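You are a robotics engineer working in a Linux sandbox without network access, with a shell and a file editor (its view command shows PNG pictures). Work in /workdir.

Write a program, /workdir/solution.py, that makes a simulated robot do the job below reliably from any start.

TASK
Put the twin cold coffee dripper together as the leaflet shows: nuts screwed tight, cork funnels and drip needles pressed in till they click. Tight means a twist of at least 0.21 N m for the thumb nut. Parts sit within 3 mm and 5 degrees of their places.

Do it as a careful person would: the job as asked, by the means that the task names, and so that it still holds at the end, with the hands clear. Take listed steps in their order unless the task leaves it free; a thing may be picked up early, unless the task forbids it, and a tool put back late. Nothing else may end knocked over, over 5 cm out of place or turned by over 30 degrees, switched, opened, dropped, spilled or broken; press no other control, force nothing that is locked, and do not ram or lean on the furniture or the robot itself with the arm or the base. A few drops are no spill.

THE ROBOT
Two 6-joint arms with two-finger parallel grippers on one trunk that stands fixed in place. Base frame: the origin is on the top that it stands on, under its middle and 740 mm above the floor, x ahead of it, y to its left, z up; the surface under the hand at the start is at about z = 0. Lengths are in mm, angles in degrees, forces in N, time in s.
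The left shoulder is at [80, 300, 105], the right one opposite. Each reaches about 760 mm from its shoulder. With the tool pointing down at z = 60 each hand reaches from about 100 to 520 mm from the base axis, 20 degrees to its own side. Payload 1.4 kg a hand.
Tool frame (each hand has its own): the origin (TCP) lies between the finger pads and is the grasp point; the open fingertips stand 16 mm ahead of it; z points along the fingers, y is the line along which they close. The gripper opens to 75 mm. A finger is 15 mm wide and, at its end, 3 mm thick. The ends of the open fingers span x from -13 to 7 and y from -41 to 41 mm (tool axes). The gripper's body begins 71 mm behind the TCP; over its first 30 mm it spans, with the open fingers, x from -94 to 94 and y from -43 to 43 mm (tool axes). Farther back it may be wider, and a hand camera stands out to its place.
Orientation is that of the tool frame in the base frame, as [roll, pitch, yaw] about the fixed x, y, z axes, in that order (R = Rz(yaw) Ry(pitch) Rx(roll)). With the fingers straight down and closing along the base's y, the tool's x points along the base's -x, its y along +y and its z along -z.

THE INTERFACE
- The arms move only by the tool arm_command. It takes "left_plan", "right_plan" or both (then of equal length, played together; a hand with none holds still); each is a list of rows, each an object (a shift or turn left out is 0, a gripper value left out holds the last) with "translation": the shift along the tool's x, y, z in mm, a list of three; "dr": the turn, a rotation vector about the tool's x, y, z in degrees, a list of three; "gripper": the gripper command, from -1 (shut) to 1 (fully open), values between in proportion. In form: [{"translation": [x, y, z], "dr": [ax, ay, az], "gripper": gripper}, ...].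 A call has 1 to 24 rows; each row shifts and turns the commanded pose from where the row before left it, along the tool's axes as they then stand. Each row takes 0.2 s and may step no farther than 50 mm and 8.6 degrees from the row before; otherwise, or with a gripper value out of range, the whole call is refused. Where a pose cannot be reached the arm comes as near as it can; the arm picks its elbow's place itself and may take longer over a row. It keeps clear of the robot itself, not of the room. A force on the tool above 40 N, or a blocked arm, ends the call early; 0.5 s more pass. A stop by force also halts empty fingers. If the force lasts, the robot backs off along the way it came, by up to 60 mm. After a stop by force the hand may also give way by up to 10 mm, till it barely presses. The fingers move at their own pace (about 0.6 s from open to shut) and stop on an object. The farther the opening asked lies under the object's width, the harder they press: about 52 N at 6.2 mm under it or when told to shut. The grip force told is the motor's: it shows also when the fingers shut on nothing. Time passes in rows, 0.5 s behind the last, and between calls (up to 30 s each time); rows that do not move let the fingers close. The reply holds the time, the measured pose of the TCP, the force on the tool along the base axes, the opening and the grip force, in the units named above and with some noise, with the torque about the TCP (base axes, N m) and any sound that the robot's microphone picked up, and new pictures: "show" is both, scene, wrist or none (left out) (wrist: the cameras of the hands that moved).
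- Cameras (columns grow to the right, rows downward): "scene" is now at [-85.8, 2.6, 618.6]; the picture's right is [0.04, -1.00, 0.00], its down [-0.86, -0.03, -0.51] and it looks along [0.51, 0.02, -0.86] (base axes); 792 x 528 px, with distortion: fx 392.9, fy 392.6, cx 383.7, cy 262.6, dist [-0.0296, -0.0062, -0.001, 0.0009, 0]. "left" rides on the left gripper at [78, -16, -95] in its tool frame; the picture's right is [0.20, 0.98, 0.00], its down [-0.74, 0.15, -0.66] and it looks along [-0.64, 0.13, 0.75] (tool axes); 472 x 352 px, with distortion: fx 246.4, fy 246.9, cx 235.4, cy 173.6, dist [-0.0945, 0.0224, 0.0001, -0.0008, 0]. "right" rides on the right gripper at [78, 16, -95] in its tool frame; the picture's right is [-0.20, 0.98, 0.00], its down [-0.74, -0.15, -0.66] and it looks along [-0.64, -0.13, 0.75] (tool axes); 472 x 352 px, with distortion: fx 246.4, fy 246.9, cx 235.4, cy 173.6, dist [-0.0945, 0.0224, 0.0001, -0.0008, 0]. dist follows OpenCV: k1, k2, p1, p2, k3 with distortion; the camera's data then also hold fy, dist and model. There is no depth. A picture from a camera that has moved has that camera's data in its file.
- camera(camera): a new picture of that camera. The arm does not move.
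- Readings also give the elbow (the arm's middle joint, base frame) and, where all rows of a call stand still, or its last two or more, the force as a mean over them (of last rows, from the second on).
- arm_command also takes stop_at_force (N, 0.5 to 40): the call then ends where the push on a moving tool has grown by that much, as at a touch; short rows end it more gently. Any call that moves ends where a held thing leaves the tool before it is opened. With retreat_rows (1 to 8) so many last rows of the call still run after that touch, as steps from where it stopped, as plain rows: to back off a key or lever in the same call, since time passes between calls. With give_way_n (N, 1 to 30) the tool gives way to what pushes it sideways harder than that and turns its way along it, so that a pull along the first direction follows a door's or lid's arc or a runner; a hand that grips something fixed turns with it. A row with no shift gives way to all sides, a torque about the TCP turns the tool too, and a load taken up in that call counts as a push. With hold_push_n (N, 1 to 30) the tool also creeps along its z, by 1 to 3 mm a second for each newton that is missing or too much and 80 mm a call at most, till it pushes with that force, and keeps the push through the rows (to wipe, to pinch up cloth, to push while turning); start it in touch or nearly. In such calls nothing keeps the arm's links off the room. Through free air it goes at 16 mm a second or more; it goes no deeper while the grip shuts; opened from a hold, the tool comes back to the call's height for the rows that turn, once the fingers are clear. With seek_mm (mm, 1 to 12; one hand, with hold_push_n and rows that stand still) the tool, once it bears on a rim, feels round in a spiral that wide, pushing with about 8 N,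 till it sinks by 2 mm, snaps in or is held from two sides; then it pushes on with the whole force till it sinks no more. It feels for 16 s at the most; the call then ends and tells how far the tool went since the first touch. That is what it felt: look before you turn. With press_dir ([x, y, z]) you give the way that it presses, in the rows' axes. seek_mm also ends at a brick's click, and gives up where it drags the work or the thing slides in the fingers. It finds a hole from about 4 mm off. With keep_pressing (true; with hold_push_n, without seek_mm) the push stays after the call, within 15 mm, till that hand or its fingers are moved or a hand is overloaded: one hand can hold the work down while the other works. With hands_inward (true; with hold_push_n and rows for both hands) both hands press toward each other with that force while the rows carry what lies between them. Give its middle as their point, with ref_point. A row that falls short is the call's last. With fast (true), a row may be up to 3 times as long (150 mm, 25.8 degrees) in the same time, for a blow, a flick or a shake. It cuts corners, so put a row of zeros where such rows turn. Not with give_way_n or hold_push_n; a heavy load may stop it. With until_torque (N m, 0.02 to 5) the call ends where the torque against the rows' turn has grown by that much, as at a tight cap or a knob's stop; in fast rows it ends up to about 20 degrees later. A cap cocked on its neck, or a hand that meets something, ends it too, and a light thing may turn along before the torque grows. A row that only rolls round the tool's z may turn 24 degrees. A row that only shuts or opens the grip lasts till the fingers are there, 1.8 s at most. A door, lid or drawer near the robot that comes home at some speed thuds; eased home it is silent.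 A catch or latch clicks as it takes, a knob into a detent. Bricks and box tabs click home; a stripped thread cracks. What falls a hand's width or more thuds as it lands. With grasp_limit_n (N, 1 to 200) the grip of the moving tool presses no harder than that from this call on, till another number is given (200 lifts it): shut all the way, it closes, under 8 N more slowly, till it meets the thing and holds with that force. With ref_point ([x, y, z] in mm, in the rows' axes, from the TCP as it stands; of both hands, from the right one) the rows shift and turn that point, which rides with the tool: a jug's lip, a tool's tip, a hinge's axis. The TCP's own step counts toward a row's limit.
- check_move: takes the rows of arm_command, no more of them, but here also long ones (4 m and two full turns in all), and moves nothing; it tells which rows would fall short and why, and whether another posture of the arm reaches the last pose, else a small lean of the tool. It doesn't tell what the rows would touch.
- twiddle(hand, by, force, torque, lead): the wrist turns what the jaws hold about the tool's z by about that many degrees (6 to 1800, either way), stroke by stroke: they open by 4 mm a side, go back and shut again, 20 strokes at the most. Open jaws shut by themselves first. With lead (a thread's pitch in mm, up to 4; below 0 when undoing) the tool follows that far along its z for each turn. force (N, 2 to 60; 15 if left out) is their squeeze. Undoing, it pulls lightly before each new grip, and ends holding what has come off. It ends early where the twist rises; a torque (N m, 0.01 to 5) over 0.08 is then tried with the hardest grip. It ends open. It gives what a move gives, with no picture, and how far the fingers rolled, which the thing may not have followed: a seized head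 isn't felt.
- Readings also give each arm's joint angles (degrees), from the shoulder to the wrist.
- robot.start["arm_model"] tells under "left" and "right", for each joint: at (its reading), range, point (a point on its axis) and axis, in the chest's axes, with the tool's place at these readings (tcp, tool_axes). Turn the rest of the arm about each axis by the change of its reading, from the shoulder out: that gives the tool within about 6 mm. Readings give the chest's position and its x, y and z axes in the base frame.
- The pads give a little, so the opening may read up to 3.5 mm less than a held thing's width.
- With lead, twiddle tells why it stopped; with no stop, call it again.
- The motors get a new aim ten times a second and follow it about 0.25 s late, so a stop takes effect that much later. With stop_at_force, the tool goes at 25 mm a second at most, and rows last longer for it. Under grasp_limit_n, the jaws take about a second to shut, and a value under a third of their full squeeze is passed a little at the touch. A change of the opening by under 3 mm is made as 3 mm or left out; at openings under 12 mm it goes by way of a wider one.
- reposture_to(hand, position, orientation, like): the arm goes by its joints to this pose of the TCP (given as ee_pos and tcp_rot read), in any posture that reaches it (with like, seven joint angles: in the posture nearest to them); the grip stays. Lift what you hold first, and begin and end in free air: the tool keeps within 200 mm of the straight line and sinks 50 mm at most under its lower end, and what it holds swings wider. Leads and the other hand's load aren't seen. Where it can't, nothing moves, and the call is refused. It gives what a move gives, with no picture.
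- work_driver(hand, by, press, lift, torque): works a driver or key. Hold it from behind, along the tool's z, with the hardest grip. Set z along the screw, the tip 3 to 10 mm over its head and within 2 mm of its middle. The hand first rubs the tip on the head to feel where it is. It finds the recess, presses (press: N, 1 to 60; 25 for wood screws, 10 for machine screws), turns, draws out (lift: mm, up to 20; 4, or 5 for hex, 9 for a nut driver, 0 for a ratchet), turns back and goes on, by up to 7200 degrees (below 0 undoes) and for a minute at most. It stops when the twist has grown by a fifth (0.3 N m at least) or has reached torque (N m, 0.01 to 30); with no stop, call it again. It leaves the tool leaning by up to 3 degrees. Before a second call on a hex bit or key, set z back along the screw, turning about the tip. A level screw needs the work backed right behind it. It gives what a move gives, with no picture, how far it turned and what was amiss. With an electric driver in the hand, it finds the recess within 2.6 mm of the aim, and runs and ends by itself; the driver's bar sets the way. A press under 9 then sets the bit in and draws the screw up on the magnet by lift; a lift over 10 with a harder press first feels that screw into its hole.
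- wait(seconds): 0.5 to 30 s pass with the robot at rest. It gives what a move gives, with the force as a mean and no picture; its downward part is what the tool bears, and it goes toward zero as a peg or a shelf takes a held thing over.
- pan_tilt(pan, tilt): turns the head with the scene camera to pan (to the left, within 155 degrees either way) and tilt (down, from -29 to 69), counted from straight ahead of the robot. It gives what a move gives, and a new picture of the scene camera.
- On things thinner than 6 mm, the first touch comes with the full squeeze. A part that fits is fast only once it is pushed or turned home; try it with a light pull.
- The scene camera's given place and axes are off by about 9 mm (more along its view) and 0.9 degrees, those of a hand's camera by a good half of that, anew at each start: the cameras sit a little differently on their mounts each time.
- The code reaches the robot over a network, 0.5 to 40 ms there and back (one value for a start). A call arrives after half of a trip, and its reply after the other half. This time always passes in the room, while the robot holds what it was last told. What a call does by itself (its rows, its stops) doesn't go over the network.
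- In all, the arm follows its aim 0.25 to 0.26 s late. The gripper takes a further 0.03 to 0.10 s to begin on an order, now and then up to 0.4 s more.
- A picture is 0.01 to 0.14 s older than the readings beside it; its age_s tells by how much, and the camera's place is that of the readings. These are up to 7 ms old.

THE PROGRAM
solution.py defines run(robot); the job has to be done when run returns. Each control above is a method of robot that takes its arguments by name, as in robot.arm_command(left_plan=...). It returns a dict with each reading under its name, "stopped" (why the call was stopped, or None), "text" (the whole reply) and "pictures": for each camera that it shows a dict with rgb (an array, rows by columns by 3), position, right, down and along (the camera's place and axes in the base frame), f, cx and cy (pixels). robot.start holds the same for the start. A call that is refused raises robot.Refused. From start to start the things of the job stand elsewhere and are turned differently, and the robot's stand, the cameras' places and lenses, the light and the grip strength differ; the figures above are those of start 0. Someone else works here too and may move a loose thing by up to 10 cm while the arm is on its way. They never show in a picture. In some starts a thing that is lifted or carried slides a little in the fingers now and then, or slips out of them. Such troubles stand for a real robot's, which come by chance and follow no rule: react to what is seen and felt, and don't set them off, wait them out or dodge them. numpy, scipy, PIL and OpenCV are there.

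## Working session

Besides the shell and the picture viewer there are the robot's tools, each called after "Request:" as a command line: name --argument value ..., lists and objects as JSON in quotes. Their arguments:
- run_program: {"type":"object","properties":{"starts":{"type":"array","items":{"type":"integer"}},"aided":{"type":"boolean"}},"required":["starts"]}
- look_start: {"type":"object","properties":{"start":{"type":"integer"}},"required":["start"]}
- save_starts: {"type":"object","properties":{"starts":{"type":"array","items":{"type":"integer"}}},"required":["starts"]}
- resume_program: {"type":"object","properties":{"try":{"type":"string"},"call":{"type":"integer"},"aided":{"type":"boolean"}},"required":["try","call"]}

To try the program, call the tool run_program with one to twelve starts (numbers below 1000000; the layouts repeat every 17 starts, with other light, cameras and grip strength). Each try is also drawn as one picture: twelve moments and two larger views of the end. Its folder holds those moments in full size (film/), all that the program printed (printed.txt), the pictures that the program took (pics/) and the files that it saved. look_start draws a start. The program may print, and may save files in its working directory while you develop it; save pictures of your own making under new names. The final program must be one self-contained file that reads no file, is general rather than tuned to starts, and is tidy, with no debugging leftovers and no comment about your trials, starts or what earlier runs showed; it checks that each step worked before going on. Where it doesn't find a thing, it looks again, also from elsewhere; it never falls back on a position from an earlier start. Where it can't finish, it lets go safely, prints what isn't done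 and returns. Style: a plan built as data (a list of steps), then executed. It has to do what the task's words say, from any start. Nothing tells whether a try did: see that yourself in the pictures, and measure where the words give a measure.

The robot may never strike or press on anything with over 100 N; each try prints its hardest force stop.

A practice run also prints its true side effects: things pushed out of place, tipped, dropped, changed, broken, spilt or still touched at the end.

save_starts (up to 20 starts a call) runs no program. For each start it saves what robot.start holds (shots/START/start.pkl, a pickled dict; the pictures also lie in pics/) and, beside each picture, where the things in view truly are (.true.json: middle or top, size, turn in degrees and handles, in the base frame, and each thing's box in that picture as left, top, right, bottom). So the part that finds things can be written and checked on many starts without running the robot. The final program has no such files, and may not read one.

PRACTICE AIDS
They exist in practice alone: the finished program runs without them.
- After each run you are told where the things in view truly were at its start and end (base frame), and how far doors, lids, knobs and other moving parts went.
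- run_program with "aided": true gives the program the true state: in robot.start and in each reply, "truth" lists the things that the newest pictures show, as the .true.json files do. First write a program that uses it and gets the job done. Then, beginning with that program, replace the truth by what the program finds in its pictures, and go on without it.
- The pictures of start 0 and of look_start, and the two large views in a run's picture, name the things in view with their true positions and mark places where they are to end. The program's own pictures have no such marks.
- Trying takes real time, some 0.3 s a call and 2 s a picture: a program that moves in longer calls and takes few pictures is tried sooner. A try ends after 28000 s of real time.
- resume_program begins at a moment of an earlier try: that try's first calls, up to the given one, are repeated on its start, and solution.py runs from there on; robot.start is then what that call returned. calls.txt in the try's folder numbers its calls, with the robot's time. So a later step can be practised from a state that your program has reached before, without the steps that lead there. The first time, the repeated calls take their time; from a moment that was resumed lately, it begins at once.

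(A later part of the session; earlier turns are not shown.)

Request:
resume_program --try "060_start74" --call 221 --aided true

```text
start 74: the program ran to its end; ended at 995 s after 103 calls; force stops 0; side effects: none; picture: runs/063_start74/film.png
truly, at the start (base frame, mm): dripper shelf middle [245.0, -230.0, 17.0], turned -90.0 degrees; dripper leg middle [490.0, -180.0, 76.0], turned -90.0 degrees; coffee flask middle [292.0, 150.0, 36.0], turned -19.0 degrees; grounds cup middle [287.0, 54.0, 34.0], turned 3.0 degrees; mesh filter middle [122.0, -179.0, 30.0], turned -45.0 degrees; water tank middle [461.0, 97.0, 48.0], turned 34.0 degrees; tank lid middle [436.0, -18.0, 8.0], turned 61.0 degrees; dripper leg middle [490.0, -280.0, 76.0], turned -90.0 degrees; coffee flask middle [103.0, -520.0, 36.0], turned 21.0 degrees; grounds cup middle [463.0, -528.0, 34.0], turned 37.0 degrees; mesh filter middle [488.0, -447.0, 30.0], turned 82.0 degrees; water tank middle [633.0, -538.0, 48.0], turned -132.0 degrees; tank lid middle [487.0, -371.0, 8.0], turned 97.0 degrees; cork funnel middle [145.0, 115.0, 8.0], turned -126.0 degrees; thumb nut middle [157.0, -28.0, 8.0], turned 179.0 degrees; drip needle middle [230.0, -417.0, 52.0], turned 90.0 degrees
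truly, at the end (base frame, mm): dripper shelf middle [371.0, -231.0, 131.0], turned -89.0 degrees; dripper leg middle [371.0, -345.0, 80.0], turned -90.0 degrees; coffee flask middle [371.0, -280.0, 55.0], turned -56.0 degrees; grounds cup middle [287.0, 54.0, 34.0], turned 3.0 degrees; mesh filter middle [122.0, -179.0, 30.0], turned -45.0 degrees; dripper leg middle [370.0, -115.0, 80.0], turned -91.0 degrees; coffee flask middle [371.0, -180.0, 55.0], turned 121.0 degrees; mesh filter middle [488.0, -447.0, 30.0], turned 82.0 degrees; water tank middle [633.0, -538.0, 48.0], turned -132.0 degrees; tank lid middle [487.0, -371.0, 8.0], turned 97.0 degrees; cork funnel middle [371.0, -180.0, 92.0], turned 174.0 degrees; thumb nut middle [148.0, 76.0, 14.0], turned 179.0 degrees; drip needle middle [230.0, -417.0, 52.0], turned 90.0 degrees; cork funnel middle [371.0, -280.0, 92.0], turned -147.0 degrees; thumb nut middle [370.0, -115.0, 144.0], turned 97.0 degrees; pump head middle [256.0, 236.0, 12.0], turned -95.0 degrees
CRASH "solution.py", line 1962, in follow_up
    seen, credit = self.examine(find)
                   ~~~~~~~~~~~~^^^^^^
  File "solution.py", line 1978, in examine
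    raise Trouble(f"neither hand's camera gets a view of the {thing.kind}")
<run_path>.Trouble: neither hand's camera gets a view of the nut
```

```bash
cd /workdir && grep -v "^  #" runs/063_start74/log.txt | cut -c1-220 | head -150; cat src/i_workplace.py
```

```text
STEP fit the right nut state_221.pkl sim 0 real 0
take nut [  69.81 -112.37    0.  ] right 48.49 22.0 140.0 to [ 367.4  -340.53  142.  ] 0.0
route 1 [ 71.01 -28.11 125.02  72.58 -21.13 -69.32]
review nut [  69.81 -112.37    0.  ] [-0.45 -2.89  0.  ] 0.57
   pic v001_approach.jpg
review nut [  69.36 -115.27    0.  ] [ 0.08 -0.57  0.  ] 0.32
way up 0.0 [77.89  1.19] [129.34   1.29]
route 2 [-135.   20.   55.   75.    0.    0.]
take nut [  69.36 -115.27   16.  ] left 3.41 147.0 -0.0 to [140.    87.76  16.14] 104.0
route 4 [-61.38  25.52  79.03  73.25  33.99 -55.05]
review nut [  69.36 -115.27   16.  ] [ 0.07 -2.4   0.  ] 0.57
review filter [ 116.87 -173.75    0.  ] [ 1.13 -4.92  0.  ] 0.64
   pic v002_approach.jpg
review nut [  69.42 -117.67   16.  ] [-1.72  1.22  0.  ] 0.59
way up 180.0 [96.    1.13] [70.86  1.41]
pinpoint [ 0.13  0.09 -0.73]
   pic v003_look.jpg
   truth nut [74.0, -119.0, 8.0] [0.0, 16.0] tilt 180 yaw -109.0 | believed-true [-6.17  2.64] 15.3 tilt 180.0
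settle [-0.46 -3.74  8.81] [1.6, -2.7, 1.2]
settle [-1.02 -0.27  1.14] [0.0, -0.2, 1.9]
gripped 26.2 [-1.31 -0.13  0.16 -0.04 -0.05  0.2 ]
inhand [-0.16  0.19 -0.53  0.08  2.03 -0.01] 55.8 [-0.13  0.18  0.27 -0.04 -3.8  -0.01] 60.41
   truth nut [124.0, -87.0, 118.0] [104.0, 132.0] tilt 162 yaw -110.0 | believed-true [-3.45  2.1 ] 21.4 tilt 161.6
   pic v004_inhand.jpg
bring 20.35 -90.0
route 3 [-24.96 -46.29 132.5   72.59  40.13  58.84]
inhand [ 0.02  0.13 -0.22 -0.01  2.06 -0.  ] 68.3 [ 0.11  0.28  1.42 -0.14  7.23  0.01] 69.96
   truth nut [143.0, 167.0, 136.0] [117.0, 155.0] tilt 105 yaw 175.0 | believed-true [-4.63  1.6 ] 20.7 tilt 104.4
   pic v005_inhand.jpg
inhand [ 0.13  0.08 -0.36 -0.02  2.17 -0.  ] 68.86 [ 0.15  0.12 -0.37 -0.06  3.68  0.  ] 69.35
   truth nut [144.0, 78.0, 41.0] [22.0, 61.0] tilt 104 yaw 175.0 | believed-true [-5.91  0.79] 21.5 tilt 104.0
   pic v006_inhand.jpg
poise [-2.61 -1.26  2.03]
poise [-0.91 -0.64  0.94]
lower [ 1.69 -5.07  0.83 -1.07 -0.51  0.05] -5 -1.5
lost nut [141.69  82.67  16.14]
search ['nut'] [141.69  74.91  15.  ]
route 3 [-42.66 -28.37 122.27  73.16  20.47 -89.88]
   pic v007_search.jpg
fallen nut [(np.float64(0.35), array([142.89,  74.4 ,   8.  ]), 0), (np.float64(0.33), array([142.96,  78.58,   8.  ]), 180), (np.float64(0.15), array([148.64,  73.02,  13.3 ]), 90), (np.float64(0.14), array([141.06,  70
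route 1 [-42.09 -28.12 124.7   70.67  20.6  -89.3 ]
route 1 [-71.5   -7.45 104.38  83.55   1.11 101.57]
free 0 [144.38  78.9    5.08] 0.0 41.01 0
free 0 [144.34  79.17   2.32] 1.39 44.73 0
free 0 [144.28  79.41   1.13] 4.0 44.53 0
examined nut [142.89  74.4    8.  ] [144.38  78.9    5.08] 0.0 0.32
   truth nut [148.0, 76.0, 14.0] [-3.0, 31.0] tilt 90 yaw 179.0 | believed-true [-3.62  2.9 ] 0.1 tilt 0.0
   pic v008_examine.jpg
   pic v009_examine.jpg
route 5 [135.  20.  55.  75.   0.   0.]
   pic v010_search.jpg
fallen nut [(np.float64(0.38), array([ 123.42, -160.96,   13.3 ]), 90), (np.float64(0.36), array([308.87, 552.4 ,   8.  ]), 180), (np.float64(0.33), array([312.3 , 558.55,  13.3 ]), 90), (np.float64(0.32), array([309.75,
route 5 [-57.74  29.98  71.3   72.8   37.56 -86.65]
route 1 [-77.06  30.46  57.5   79.76   6.99 -71.8 ]
free 0 [ 124.74 -165.54   12.2 ] 90.0 13.21 0
free 0 [ 126.36 -166.21    4.18] 86.24 13.72 0
free 0 [ 125.61 -168.07   -4.41] 58.41 12.16 0
free 180 [ 133.64 -153.61   12.82] 90.0 -11.16 0
free 180 [ 133.66 -154.59   12.21] 87.46 -11.79 0
free 180 [ 138.71 -157.18   -1.65] 73.16 -23.89 0
examined nut [ 123.42 -160.96   13.3 ] [ 124.74 -165.54   12.2 ] 90.0 0.12
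   truth nut [148.0, 76.0, 14.0] [-3.0, 31.0] tilt 90 yaw 179.0 | believed-true [ -23.26 -241.54] 15.2 tilt 90.0
   pic v011_examine.jpg
   pic v012_examine.jpg
TROUBLE fit the right nut neither hand's camera gets a view of the nut
STEP fit the right nut state_254.pkl sim 630.7 real 224
search ['nut'] [141.69  74.91  15.  ]
route 1 [-46.83  -6.47 104.29  83.24  17.88 -73.69]
   pic v013_search.jpg
fallen nut [(np.float64(0.39), array([143.25,  74.64,   8.  ]), 0), (np.float64(0.39), array([236.21, 691.44,  13.3 ]), 90), (np.float64(0.38), array([222.65, 635.66,  13.3 ]), 90), (np.float64(0.37), array([235.51, 705.
route 1 [-46.19  -6.31 106.7   80.86  17.87 -73.03]
route 1 [-71.89  -6.3  103.37  83.69   1.25  81.18]
free 0 [141.5   78.9    6.72] 0.0 49.26 0
free 0 [142.39  80.05   0.77] 2.65 48.41 0
free 0 [141.43  79.24   4.05] 27.77 47.53 0
examined nut [143.25  74.64   8.  ] [141.5   78.9    6.72] 0.0 0.36
   truth nut [148.0, 76.0, 14.0] [-3.0, 31.0] tilt 90 yaw 179.0 | believed-true [-6.5  2.9] 1.7 tilt 0.0
   pic v014_examine.jpg
   pic v015_examine.jpg
TROUBLE fit the right nut neither hand's camera gets a view of the nut
STEP fit the right nut state_260.pkl sim 665.5 real 282
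search ['nut'] [141.69  74.91  15.  ]
route 1 [-44.61  -8.42 106.57  82.05  19.96 -60.47]
found nut [143.55  74.28   0.  ] 0.4
   pic v016_search.jpg
route 6 [135.  20.  55.  75.   0.   0.]
take nut [143.55  74.28   0.  ] right 52.15 22.0 80.0 to [ 367.4  -340.53  142.  ] 0.0
route 3 [77.35  4.67 99.99 50.63 -1.51 -4.26]
review nut [143.55  74.28   0.  ] [-1.8   3.52  0.  ] 0.29
review cup [281.01  60.14   0.  ] [ 0.58 -1.5   0.  ] 0.69
   pic v017_approach.jpg
review nut [143.55  74.28   0.  ] [-0.16 11.58  0.  ] 0.2
lost nut [143.55  74.28   0.  ]
   pic v018_look.jpg
search ['nut'] [143.55  74.28  15.  ]
route 5 [ 61.6    4.13  94.    66.82 -19.5   88.59]
   pic v019_search.jpg
fallen nut [(np.float64(0.46), array([140.64,  79.16,   8.  ]), 0), (np.float64(0.32), array([141.39,  79.6 ,   8.  ]), 180), (np.float64(0.31), array([ 104.97, -167.16,   13.3 ]), 90), (np.float64(0.31), array([ 109.58,
route 1 [ 62.28   4.81  95.8   64.09 -19.35  89.3 ]
route 5 [ 68.15  15.22  79.63  78.1  -13.89 -84.4 ]
free 0 [142.36  77.32   6.69] 0.0 40.92 0
free 0 [142.07  77.09   6.06] 3.38 40.78 0
free 0 [141.79  77.3    6.05] 7.76 41.67 0
examined nut [140.64  79.16   8.  ] [142.36  77.32   6.69] 0.0 0.28
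   truth nut [148.0, 76.0, 14.0] [-3.0, 31.0] tilt 90 yaw 179.0 | believed-true [-5.64  1.32] 1.7 tilt 0.0
   pic v020_examine.jpg
   pic v021_examine.jpg
route 3 [-135.   20.   55.   75.    0.    0.]
   pic v022_search.jpg
fallen nut [(np.float64(0.4), array([ 124.14, -160.62,   13.3 ]), 90), (np.float64(0.32), array([312.9 , 483.17,   8.  ]), 0), (np.float64(0.31), array([313.57, 555.29,   8.  ]), 0), (np.float64(0.31), array([313.66, 702
route 1 [-135.   20.   55.   75.    0.    0.]
route 5 [-57.63  30.03  71.23  72.91  37.57 -86.52]
route 1 [-76.95  30.41  57.58  79.74   7.01 -71.69]
free 0 [ 125.28 -165.9    11.3 ] 90.0 5.45 0
free 0 [ 126.77 -166.2     2.35] 84.34 22.25 0
free 0 [ 127.17 -169.17   -1.39] 71.91 8.75 0
free 180 [ 133.35 -153.08   12.63] 90.0 -13.23 0
free 180 [ 132.78 -153.58    8.45] 90.12 -10.69 0
free 180 [ 136.43 -156.78   -6.2 ] 81.74 -11.47 0
examined nut [ 124.14 -160.62   13.3 ] [ 126.77 -166.2     2.35] 84.34 0.21
   truth nut [148.0, 76.0, 14.0] [-3.0, 31.0] tilt 90 yaw 179.0 | believed-true [ -21.23 -242.2 ] 4.6 tilt 84.3
   pic v023_examine.jpg
   pic v024_examine.jpg
search ['nut'] [ 110. -520.   15.]
route 3 [135.  20.  55.  75.   0.   0.]
route 1 [-105.29  -12.31  107.08   83.02  -18.39   92.66]
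   pic v025_search.jpg
fallen nut [(np.float64(0.31), array([ 111.05, -193.3 ,   13.3 ]), 90), (np.float64(0.29), array([ 127.22, -191.32,   13.3 ]), 90), (np.float64(0.28), array([ 105.92, -191.88,   13.3 ]), 90), (np.float64(0.25), array([  
search ['nut'] [ 350. -560.   15.]
route 2 [-39.72   9.36  84.    72.05   4.03 113.86]
   pic v026_search.jpg
fallen nut [(np.float64(0.5), array([ 407.01, -711.66,   13.3 ]), 90), (np.float64(0.33), array([ 410.84, -742.93,   13.3 ]), 90), (np.float64(0.31), array([ 346.48, -717.98,   13.3 ]), 90), (np.float64(0.29), array([ 40
TROUBLE fit the right nut neither hand's camera gets a view of the nut
STEP fit the right nut state_286.pkl sim 803.8 real 471
search ['nut'] [143.55  74.28  15.  ]
route 3 [ 47.7   16.54  87.56  75.36 -36.64  73.97]
found nut [141.31  79.72   0.  ] 0.43
   pic v027_search.jpg
take nut [141.31  79.72   0.  ] right 53.8 22.0 110.0 to [ 367.4  -340.53  142.  ] 0.0
route 3 [ 73.03   8.98  94.73  55.69 -13.61 -36.72]
review nut [141.31  79.72   0.  ] [-1.77 -0.91  0.  ] 0.28
review cup [281.59  58.64   0.  ] [-1.7   1.53  0.  ] 0.68
   pic v028_approach.jpg
review nut [141.31  79.72   0.  ] [-0.57 -6.79  0.  ] 0.22
lost nut [141.31  79.72   0.  ]
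   pic v029_look.jpg
search ['nut'] [141.31  79.72  15.  ]
route 6 [ 62.44   4.87  93.2   66.58 -19.32  89.46]
   pic v030_search.jpg
fallen nut [(np.float64(0.44), array([140.71,  79.51,   8.  ]), 0), (np.float64(0.39), array([ 110.68, -177.  ,   13.3 ]), 90), (np.float64(0.26), array([140.49,  77.97,  13.3 ]), 90), (np.float64(0.21), array([ 126.05, 


# ---------------------------------------------------------------------------
# Getting about, and looking around
# ---------------------------------------------------------------------------
CAMERA_DOUBT = [2, 2, 2, 0.3, 0.3, 0.3]  # how far off a calibrated camera may still be
BORNE_OUT = 0.85  # the share of its usual credit that an examined part needs


class Workplace:
    """The robot at its table. One arm works at a time; the other is parked behind its shoulder."""

    def __init__(self, robot):
        self.robot, self.world = robot, World()
        self.arms = [Arm(robot, name) for name in SIDES]
        self.head = Head(robot, self.arms)

    @property
    def arm(self):
        return self.arms[0]

    def use(self, arm):
        if arm is not self.arm:
            self.park()
            self.arms.reverse()

    def park(self):
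        self.go(PARKED[self.arm.side], rest=0)

    def clearance(self, arm, opening=FULL_OPENING):
        cargo = apply(arm.grip, arm.load.shape.surface) if arm.load else None
        return Clearance(arm, self.world.things, self.world.clutter, arm.opening if arm.load else max(opening, arm.opening), cargo)

    def go(self, posture, opening=None, **options):
        """Take the arm to a posture by a free way, halting briefly at each corner."""
        route = find_route(self.arm.aim, within_range(posture), self.clearance(self.arm, opening or 0))
        DEV("route", len(route), posture)
        self.arm.bias = np.zeros(6)
        return self.arm.follow(np.repeat(route, 2, 0)[:-1], opening, **options)

    def go_and_look(self, posture, opening=None):
        return self.arm.view(self.go(posture, opening, rest=2, show="wrist"))

    def viewpoint(self, arm, target, distance, postures=(), eyes=()):
        """The best posture from which a hand's camera sees a place, and its merit; unlike some postures, and away from some eyes."""
        grids = np.meshgrid(np.arange(0, 360, 20.0), [20.0, 35.0, 50.0, 65.0, 80.0], np.arange(0, 360, 30.0), [0.0, 50.0, 100.0])
        azimuth, elevation, roll, further = (grid.ravel() for grid in grids)
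        cameras = shift(*target) @ turn(Z, azimuth) @ turn(Y, 90 + elevation)
        sights = cameras[:, :3, 2].copy()
        cameras[:, :3, 3] -= (distance + further)[:, None] * sights
        cameras = cameras @ turn(Z, roll) @ turn(X, -15)
        joints = arm.joints_for(cameras @ inv(arm.mount))
        merits = 0.5 * elevation - 0.03 * travel(joints, arm.aim) - 0.4 * further
        if len(postures):
            merits += 0.6 * np.min([np.minimum(norm((joints - other)[:, 3:], axis=1), 70) for other in postures], 0)
        if len(eyes):
            merits += 70 * np.min([np.minimum(norm(sights - (target - eye) / norm(target - eye), axis=1), 0.8) for eye in eyes], 0)
        usable, clearance = np.flatnonzero((arm.margin(joints) > 4) & (elevation > 30 - 0.1 * target[2])), self.clearance(arm)
        for k in usable[np.argsort(-merits[usable])]:
            hidden = any(thing.hides(target[None], cameras[k, :3, 3])[0] for thing in self.world.things + ROBOT_BODY
                         if thing.distance(target) > 0)
            if not hidden and (clearance(joints[k]) > TRAVEL_ROOM + 15).all():
                return merits[k], joints[k]
        return NO_MERIT, None

    def look_at(self, target, distance, earlier=()):
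        """A picture of a place by the hand that is better placed for it, from another side than earlier ones; None where there is none."""
        options = [(*self.viewpoint(arm, target, distance, eyes=[view.eye for view in earlier]), arm) for arm in self.arms]
        merit, posture, arm = max(options, key=lambda option: option[0] + 12 * (option[2] is self.arm))
        if posture is not None:
            self.use(arm)
            return self.go_and_look(posture, FULL_OPENING)

    def look_from_head(self, target):
        self.park()
        view = self.head.look(np.degrees(np.arctan2(target[1], target[0] + 40)))
        locate_camera(view, self.world.things, self.world.base.foot, CAMERA_DOUBT)
        return view

    def survey(self):
        """Find out where things are, and where the hands and cameras truly are."""
        world = self.world
        for arm in self.arms:
            mounted = arm.find_camera_mount(self.robot.start)
            arm.resync()
            arm.follow([np.r_[arm.aim[0], TRAVEL_POSTURE[1:]], np.r_[90 * arm.side, TRAVEL_POSTURE[1:]], PARKED[arm.side]], FULL_OPENING)
            if not mounted:
                arm.find_camera_mount(self.robot.camera(camera=arm.name))
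        pan, tilt = self.robot.start["head pan, tilt"]
        views = [self.head.look(pan + aside, tilt) for aside in (0, -35, 35)]
        overview = next((view for view in views if world.find_fixtures(view)), None)
        if overview is None:
            raise Trouble("the base, the shelf and the racks are not all to be seen")
        world.find_missing(overview)
        fit_together([overview], world.things, [self.head], (3, 2, 1.5))
        for view in views:
            if view is not overview:
                view.pose = self.head.camera(view.reading)
                locate_camera(view, world.things, world.base.foot, CAMERA_DOUBT)
                world.find_missing(view)
        world.overviews = views
        world.map_clutter()
        DEV("view", "overview", overview, world.things, world.things)
        close_ups = []
        for arm in sorted(self.arms, key=lambda arm: arm.side * world.base.foot[1]):
            self.use(arm)
            close_ups += self.calibration_views()
        fit_together([overview] + close_ups, world.things, [self.head, *self.arms], (4, 3, 2, 2, 1.5, 1.5))
        for view in views:
            if view is not overview:
                locate_camera(view, world.things, world.base.foot, CAMERA_DOUBT)
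        for view in close_ups:
            DEV("view", "calibration", view, world.things, world.things)
            world.find_missing(view)
        self.search(views + close_ups)
        world.map_clutter()
        world.surveyed = {thing.kind: thing.pose for thing in world.things if thing.kind in FIXTURES}
        DEV("world", self)

    def calibration_views(self):
        """Calibrate the arm at work on three views of the base from different sides."""
        arm, things, target = self.arm, self.world.things, self.world.base.foot + 20 * UP
        views, tried = [], []
        for distance in (340, 300, 260, 320, 280, 340):
            _, posture = self.viewpoint(arm, target, distance, tried)
            if posture is None:
                continue
            tried.append(posture)
            view = self.go_and_look(posture)
            locate_camera(view, things, target, [9, 9, 6, 1.5, 1.5, 1.5] if views else [26, 26, 14, 4, 4, 4])
            DEV("calibration", arm.name, overall_agreement(view, things, things))
            if overall_agreement(view, things, things) > 0.3:
                views.append(view)
                calibrate(arm, views)
            if len(views) == 3:
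                return views
        raise Trouble(f"the {arm.name} hand's camera does not make out the base")

    def search(self, views=()):
        """Look around for the missing parts; if one has been lost, there first, and also for fallen ones."""
        world, views, tried, doubted = self.world, list(views), [], []
        for number in range(16):
            missing = world.missing(SEATS)
            if not missing:
                break
            if world.lost_at is not None and number == 1:
                view = self.look_from_head(world.lost_at)
            else:
                place = world.lost_at if world.lost_at is not None and number == 0 else world.next_look(missing, views, tried)
                tried.append(np.r_[place[:2], world.level_at(place) + 15])
                DEV("search", missing, tried[-1])
                view = self.look_at(tried[-1], 230, views[-2:])
            if view:
                views.append(view)
                world.find_missing(view)
                DEV("view", "search", view, world.things, world.things)
                for kind in world.missing(SEATS) if world.lost_at is not None else ():
                    self.follow_up(world.find_fallen(view, kind), doubted)
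        world.searched = True

    def follow_up(self, finds, doubted):
        """Examine the likeliest of some finds that have not been doubted before, and keep the first that is borne out."""
        for _ in range(2):
            glimpse, find = next((item for item in finds if all(norm(item[1].middle - place) > 20 for place in doubted)), (0, None))
            if find:
                doubted.append(find.middle)
                seen, credit = self.examine(find)
                if max(credit, 1.1 * np.sqrt(max(credit, 0) * glimpse)) > BORNE_OUT:
                    return self.world.things.append(seen)
                if credit > 0.6:
                    self.world.hints.append((credit, seen, self.arm.camera(self.arm.joints)[:3, 3]))

    def examine(self, thing):
        """A copy of a part as pictures from two sides show it, and its credit as a share of that which makes a find sure."""
        others, views = [other for other in self.world.things if other is not thing], []
        top = np.r_[thing.middle[:2], apply(thing.pose, thing.shape.surface)[:, 2].max() - 2]
        for _ in range(2):
            view = self.look_at(top, 150 + 0.6 * thing.shape.extent, views)
            if view:
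                locate_camera(view, others, top, CAMERA_DOUBT)
                views.append(view)
        if not views:
            raise Trouble(f"neither hand's camera gets a view of the {thing.kind}")
        seen = fit_freely(views, thing, others)
        credit = overall_credit(views, seen, others)
        DEV("examined", thing.kind, thing.middle, seen.middle, tilt_of(seen.pose), credit)
        DEV("truth", self.arm, seen)
        [DEV("view", "examine", view, [seen], others) for view in views]
        return seen, credit / sure(thing.kind)
```

```bash
cd /workdir && ls runs/063_start74 | head -60 | tr '\n' ' ' && python3 dev/mont.py /tmp/m.jpg 3 0.6 runs/063_start74/v006* runs/063_start74/v007* runs/063_start74/v008* runs/063_start74/v009* runs/063_start74/v017* runs/063_start74/v018*; cat src/e_finding.py | head -178; grep -n "nut" src/b_shapes.py src/g_grasping.py src/f_survey.py
```

```text
calls.txt film film.png log.txt pics printed.txt solution.py state_221.pkl state_254.pkl state_260.pkl state_286.pkl state_311.pkl state_314.pkl state_317.pkl state_320.pkl v001_approach.jpg v002_approach.jpg v003_look.jpg v004_inhand.jpg v005_inhand.jpg v006_inhand.jpg v007_search.jpg v008_examine.jpg v009_examine.jpg v010_search.jpg v011_examine.jpg v012_examine.jpg v013_search.jpg v014_examine.jpg v015_examine.jpg v016_search.jpg v017_approach.jpg v018_look.jpg v019_search.jpg v020_examine.jpg v021_examine.jpg v022_search.jpg v023_examine.jpg v024_examine.jpg v025_search.jpg v026_search.jpg v027_search.jpg v028_approach.jpg v029_look.jpg v030_search.jpg v031_examine.jpg v032_examine.jpg v033_examine.jpg v034_examine.jpg v035_search.jpg v036_examine.jpg v037_examine.jpg v038_search.jpg v039_search.jpg v040_search.jpg v041_search.jpg v042_examine.jpg v043_examine.jpg 

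# ---------------------------------------------------------------------------
# Finding things in a picture by their colour and their edges
# ---------------------------------------------------------------------------
def ring(radius, *heights):
    return np.array([(radius * np.cos(a), radius * np.sin(a), z) for z in heights for a in np.arange(0, 2 * np.pi, 0.9)])


def strips(x, y, z):
    return np.array([(a, b, z) for a in (-x, x) for b in np.linspace(-y, y, 4)], float)


@dataclass(frozen=True)
class Look:
    """Points on a thing, and the colour that they show in the terms of View.colours()."""
    probes: np.ndarray
    colour: tuple
    spread: tuple
    brass: bool = False


BRASS_GLINT = (0.45, 0.08, 0.45), (0.25, 0.12, 0.25)
LOOKS = {
    "base": Look(strips(42, 132, 24), (-0.41, -0.01, -0.01), (0.15, 0.03, 0.03)),
    "shelf": Look(strips(24, 122, 10), (-0.38, 0.24, 0.17), (0.25, 0.07, 0.08)),
    "leg rack": Look(strips(28, 25, 18), (-0.20, 0.27, 0.44), (0.30, 0.06, 0.12)),
    "needle rack": Look(strips(9, 38, 24), (-0.17, 0.27, 0.43), (0.30, 0.06, 0.12)),
    "leg": Look(ring(4, 35, 95), (-1.05, 0.32, 0.30), (0.45, 0.09, 0.10)),
    "needle": Look(ring(2, 78), (-0.90, 1.17, 0.14), (0.50, 0.35, 0.20)),
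    "tank": Look(ring(18, 25, 75), (-0.75, -0.33, -0.29), (0.35, 0.12, 0.12)),
    "cork": Look(ring(19, 15), (0.07, 0.235, 0.435), (0.25, 0.05, 0.07)),
    "filter": Look(ring(16, 3), (-0.30, 0.23, 0.82), (0.35, 0.07, 0.25), brass=True),
    "nut": Look(ring(8, 15), (-0.20, 0.22, 0.87), (0.55, 0.08, 0.22), brass=True),
    "lid": Look(ring(19, 15), (-0.88, 0.02, 0.0), (0.35, 0.05, 0.05)),
    "cup": Look(ring(17, 30, 55), (-0.30, 0.008, 0.01), (0.70, 0.025, 0.035)),
    "flask": Look(ring(16, 12, 50), (-0.17, -0.038, 0.03), (0.25, 0.02, 0.025)),
}


def likeness(colours, kind):
    look = LOOKS[kind]
    shades = [(look.colour, look.spread)] + [BRASS_GLINT] * look.brass
    return np.exp(-0.5 * np.min([(((colours - np.float32(mean)) / np.float32(spread)) ** 2).sum(-1) for mean, spread in shades], 0))


def candidates(view, tint, kind, stance, places, tiles):
    """The best place in each tile of the picture for a thing in one stance, as (score, pose)."""
    probes = apply(stance, LOOKS[kind].probes)
    keep = np.flatnonzero(sum(sample(tint, view.project(places + probe)) for probe in probes[::3]) > 0.25 * len(probes[::3]))
    colour = sample(tint, view.project(places[keep, None] + probes)).mean(1)
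    keep, colour = keep[colour > 0.3], colour[colour > 0.3]
    found = []
    for tile in np.unique(tiles[keep]):
        here = tiles[keep] == tile
        spots = places[keep[here]]
        middle = spots.mean(0)
        thing = Thing(kind, shift(*middle) @ stance)
        spacing = max(thing.shape.extent / 14, 4 * norm(middle - view.eye) / view.focal[0])
        points, directions = thing.edges(view.eye, spacing)
        scores = view.alignment(points + (spots - middle)[:, None], view.normals(points, directions)).mean(1) * np.sqrt(colour[here])
        found.append((scores.max(), shift(*spots[scores.argmax()]) @ stance))
    return found


def credit_for(view, tint, thing, others):
    """From 0 to 1, how well a picture bears a thing out; None if too little of it shows."""
    probes = apply(thing.pose, LOOKS[thing.kind].probes)
    shown = view.unhidden(probes, others)
    if shown.mean() < 0.4 or len(view.visible_edges(thing, others)[0]) < 12:
        return None
    colour = max(sample(tint, view.project(probes[shown])).mean(), 0.12)  # in the hand's shadow the colour tells little
    glass = 0.45 * max(view.tinting(thing, others) - 0.25, 0) if thing.kind == "flask" else 0.0  # its edges may be very faint
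    return view.bears_out(thing, others) * colour ** 0.25 + glass


def opaque(things, but=None):
    return [thing for thing in things if thing is not but and not thing.shape.clear]


def refit(view, tint, thing, others, spread=4.0):
    """Move a thing onto its edges, keeping its level, and tell its credit."""
    others, level = opaque(others, thing), thing.foot[2]
    if credit_for(view, tint, thing, others) is None:
        return None
    align([view], [thing], others, shift(*thing.middle), [spread, spread, min(spread * thing.shape.extent / 60, 5), 0, 0, 3 * thing.directed],
          (4, 3, 2, 1.5), search=spread > 4)
    credit, sight = credit_for(view, tint, thing, others), thing.middle - view.eye
    thing.pose = shift(*(level - thing.foot[2]) * np.r_[sight[:2] / min(sight[2], -0.5 * norm(sight)), 1]) @ thing.pose
    return credit


def find(view, colours, kind, stances, wanted, others, most=6):
    """Things of a kind that the picture shows with their middles where wanted() holds, best first, as (credit, thing)."""
    view, tint = view.suited_to(kind), likeness(colours, kind)
    pixels = view.pixel_grid(2)
    pixels = pixels[sample(cv2.dilate(tint, np.ones((15, 15))), pixels) > 0.2]
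    found, levels = [], {}
    for stance in stances if len(pixels) else ():
        middle = apply(stance, LOOKS[kind].probes.mean(0)).round()
        if middle[2] not in levels:
            middles = view.on_level(pixels, middle[2])
            keep = on_table(middles)
            keep[keep] = wanted(middles[keep]) & view.shows(middles[keep])
            levels[middle[2]] = middles[keep], (pixels[keep] // 48) @ [1, 100]
        middles, tiles = levels[middle[2]]
        found += candidates(view, tint, kind, stance, middles - middle, tiles)
    things = []
    for score, pose in sorted(found, key=lambda item: -item[0]):
        if len(things) < most and all(norm(pose[:3, 3] - thing.foot) > 15 for thing in things):
            things.append(Thing(kind, pose))
    return sorted([(refit(view, tint, thing, others) or 0.0, thing) for thing in things], key=lambda item: -item[0])


def pinpoint(views, thing, others):
    """The pose of a thing in terms of the arm that took some pictures of it, whose idea of the table's level may be off."""
    seen = thing.close_up()
    align([view.suited_to(thing.kind) for view in views], [seen], [other for other in others if other is not thing],
          shift(*thing.middle), [3, 3, 1.2, 0, 0, 2 * thing.directed], (4, 3, 2, 1.5), search=thing.shape.clear)
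    DEV("pinpoint", seen.foot - thing.foot)
    return seen.pose


# ---------------------------------------------------------------------------
# Things that have fallen, or have slid between the fingers
# ---------------------------------------------------------------------------
FALLEN_TILTS = {"flask": (90, 180), "cork": (85, 180), "leg": (90,), "nut": (90, 180), "cup": (74, 90, 180), "filter": (107,),
                "tank": (90, 180), "needle": (91.5,), "lid": (85, 180)}
TIPPING_TILTS = {"cork": (85,), "lid": (85,), "nut": (28, 104)}  # let go like this, they tip over towards standing
LYING = 45.0  # the least tilt of a part that lies


def righting_tilts(kind):
    """The tilts at which a fallen part may be left on its way to standing, the nearest to that first."""
    fallen = FALLEN_TILTS.get(kind, ())
    tilts = TIPPING_TILTS.get(kind, fallen[:1]) + (180,) * (180 in fallen)
    return tilts if min(tilts, default=LYING) < LYING else (0, *tilts)


def resting(kind, tilt, yaw, level=0.0):
    """The pose of a thing that rests on a level, with its middle over the origin."""
    thing = Thing(kind, turn(Z, yaw) @ turn(X, tilt))
    return shift(*-thing.middle[:2], level - apply(thing.pose, thing.shape.surface)[:, 2].min() * (tilt > 0)) @ thing.pose


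def all_stances(kind, level):
    """The ways in which a thing may have come to rest."""
    shape = SHAPES[kind]
    step = 5 if shape.extent > 100 else 10
    return ([resting(kind, 0, yaw, level) for yaw in range(0, 1 if shape.round else 180, step)]
            + [resting(kind, tilt, yaw, level) for tilt in FALLEN_TILTS.get(kind, ()) for yaw in range(0, 360 if tilt < 180 else 1, step)])


def closed_end(view, thing):
    """Above zero where a glass vessel is more tinted at its foot, as it is by its bottom, than at its mouth."""
    discs = [apply(thing.pose, np.vstack([ring(radius, z) for radius in (5, 10, 15, 19)])) for z in (1, thing.shape.height - 1)]
    if not all(view.shows(disc).mean() > 0.5 for disc in discs):
        return 0.0
    colours, tint = view.colours([])[..., 1:], np.array(LOOKS[thing.kind].colour[1:])
    foot, mouth = (np.median(sample(colours, view.project(disc[view.shows(disc)])) @ tint) / (tint @ tint) for disc in discs)
    return foot - mouth


def fit_freely(views, thing, others):
    """A copy of a thing in the pose that fits some pictures best: tilted as it is thought to be, unless it clearly is not."""
    views, frame, trials = [view.suited_to(thing.kind) for view in views], shift(*thing.middle), []
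    for yaw in (0,) if thing.upright else (0, 180):  # a lying thing may be the other way round
        for spread, trust in ([4, 4, 1.5, 0, 0, 4 * thing.directed], 1.08), ([4, 4, 4, 4, 4, 4], 1), ([7, 7, 8, 12, 12, 6], 1):
            trial = thing.close_up(frame @ turn(Z, yaw) @ inv(frame) @ thing.pose)
            align(views, [trial], others, frame, np.minimum(spread, 700 / thing.shape.extent), (4, 3, 2, 1.5), search=True)
            support = sum(view.support(trial, others) for view in views)
            tint = sum(closed_end(view, trial) for view in views if thing.shape.clear and not thing.upright)
            trials.append((trust * (support + 60) + 40 * tint, trial))
            DEV("free", yaw, trial.middle, tilt_of(trial.pose), support, tint)
    return Thing(thing.kind, max(trials, key=lambda trial: trial[0])[1].pose)


def correct_way_up(views, thing, others):
src/b_shapes.py:107:    "nut": Shape([Round(13.3, 4, 16), Round(9, 0, 4)], [Round(3.1, 16, 16), Round(3.1, 0, 0)]),
src/g_grasping.py:39:    "nut": Hold(11, 10, 26.5, 46, 25, (22, 16, 28, 10), 9),
src/g_grasping.py:48:    "inverted nut": Hold(6.5, 12, 26.5, 46, 25, ()),
src/f_survey.py:13:LOOSE_KINDS = ("tank", "cork", "filter", "lid", "flask", "cup", "nut")  # these stand on the bare table
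```

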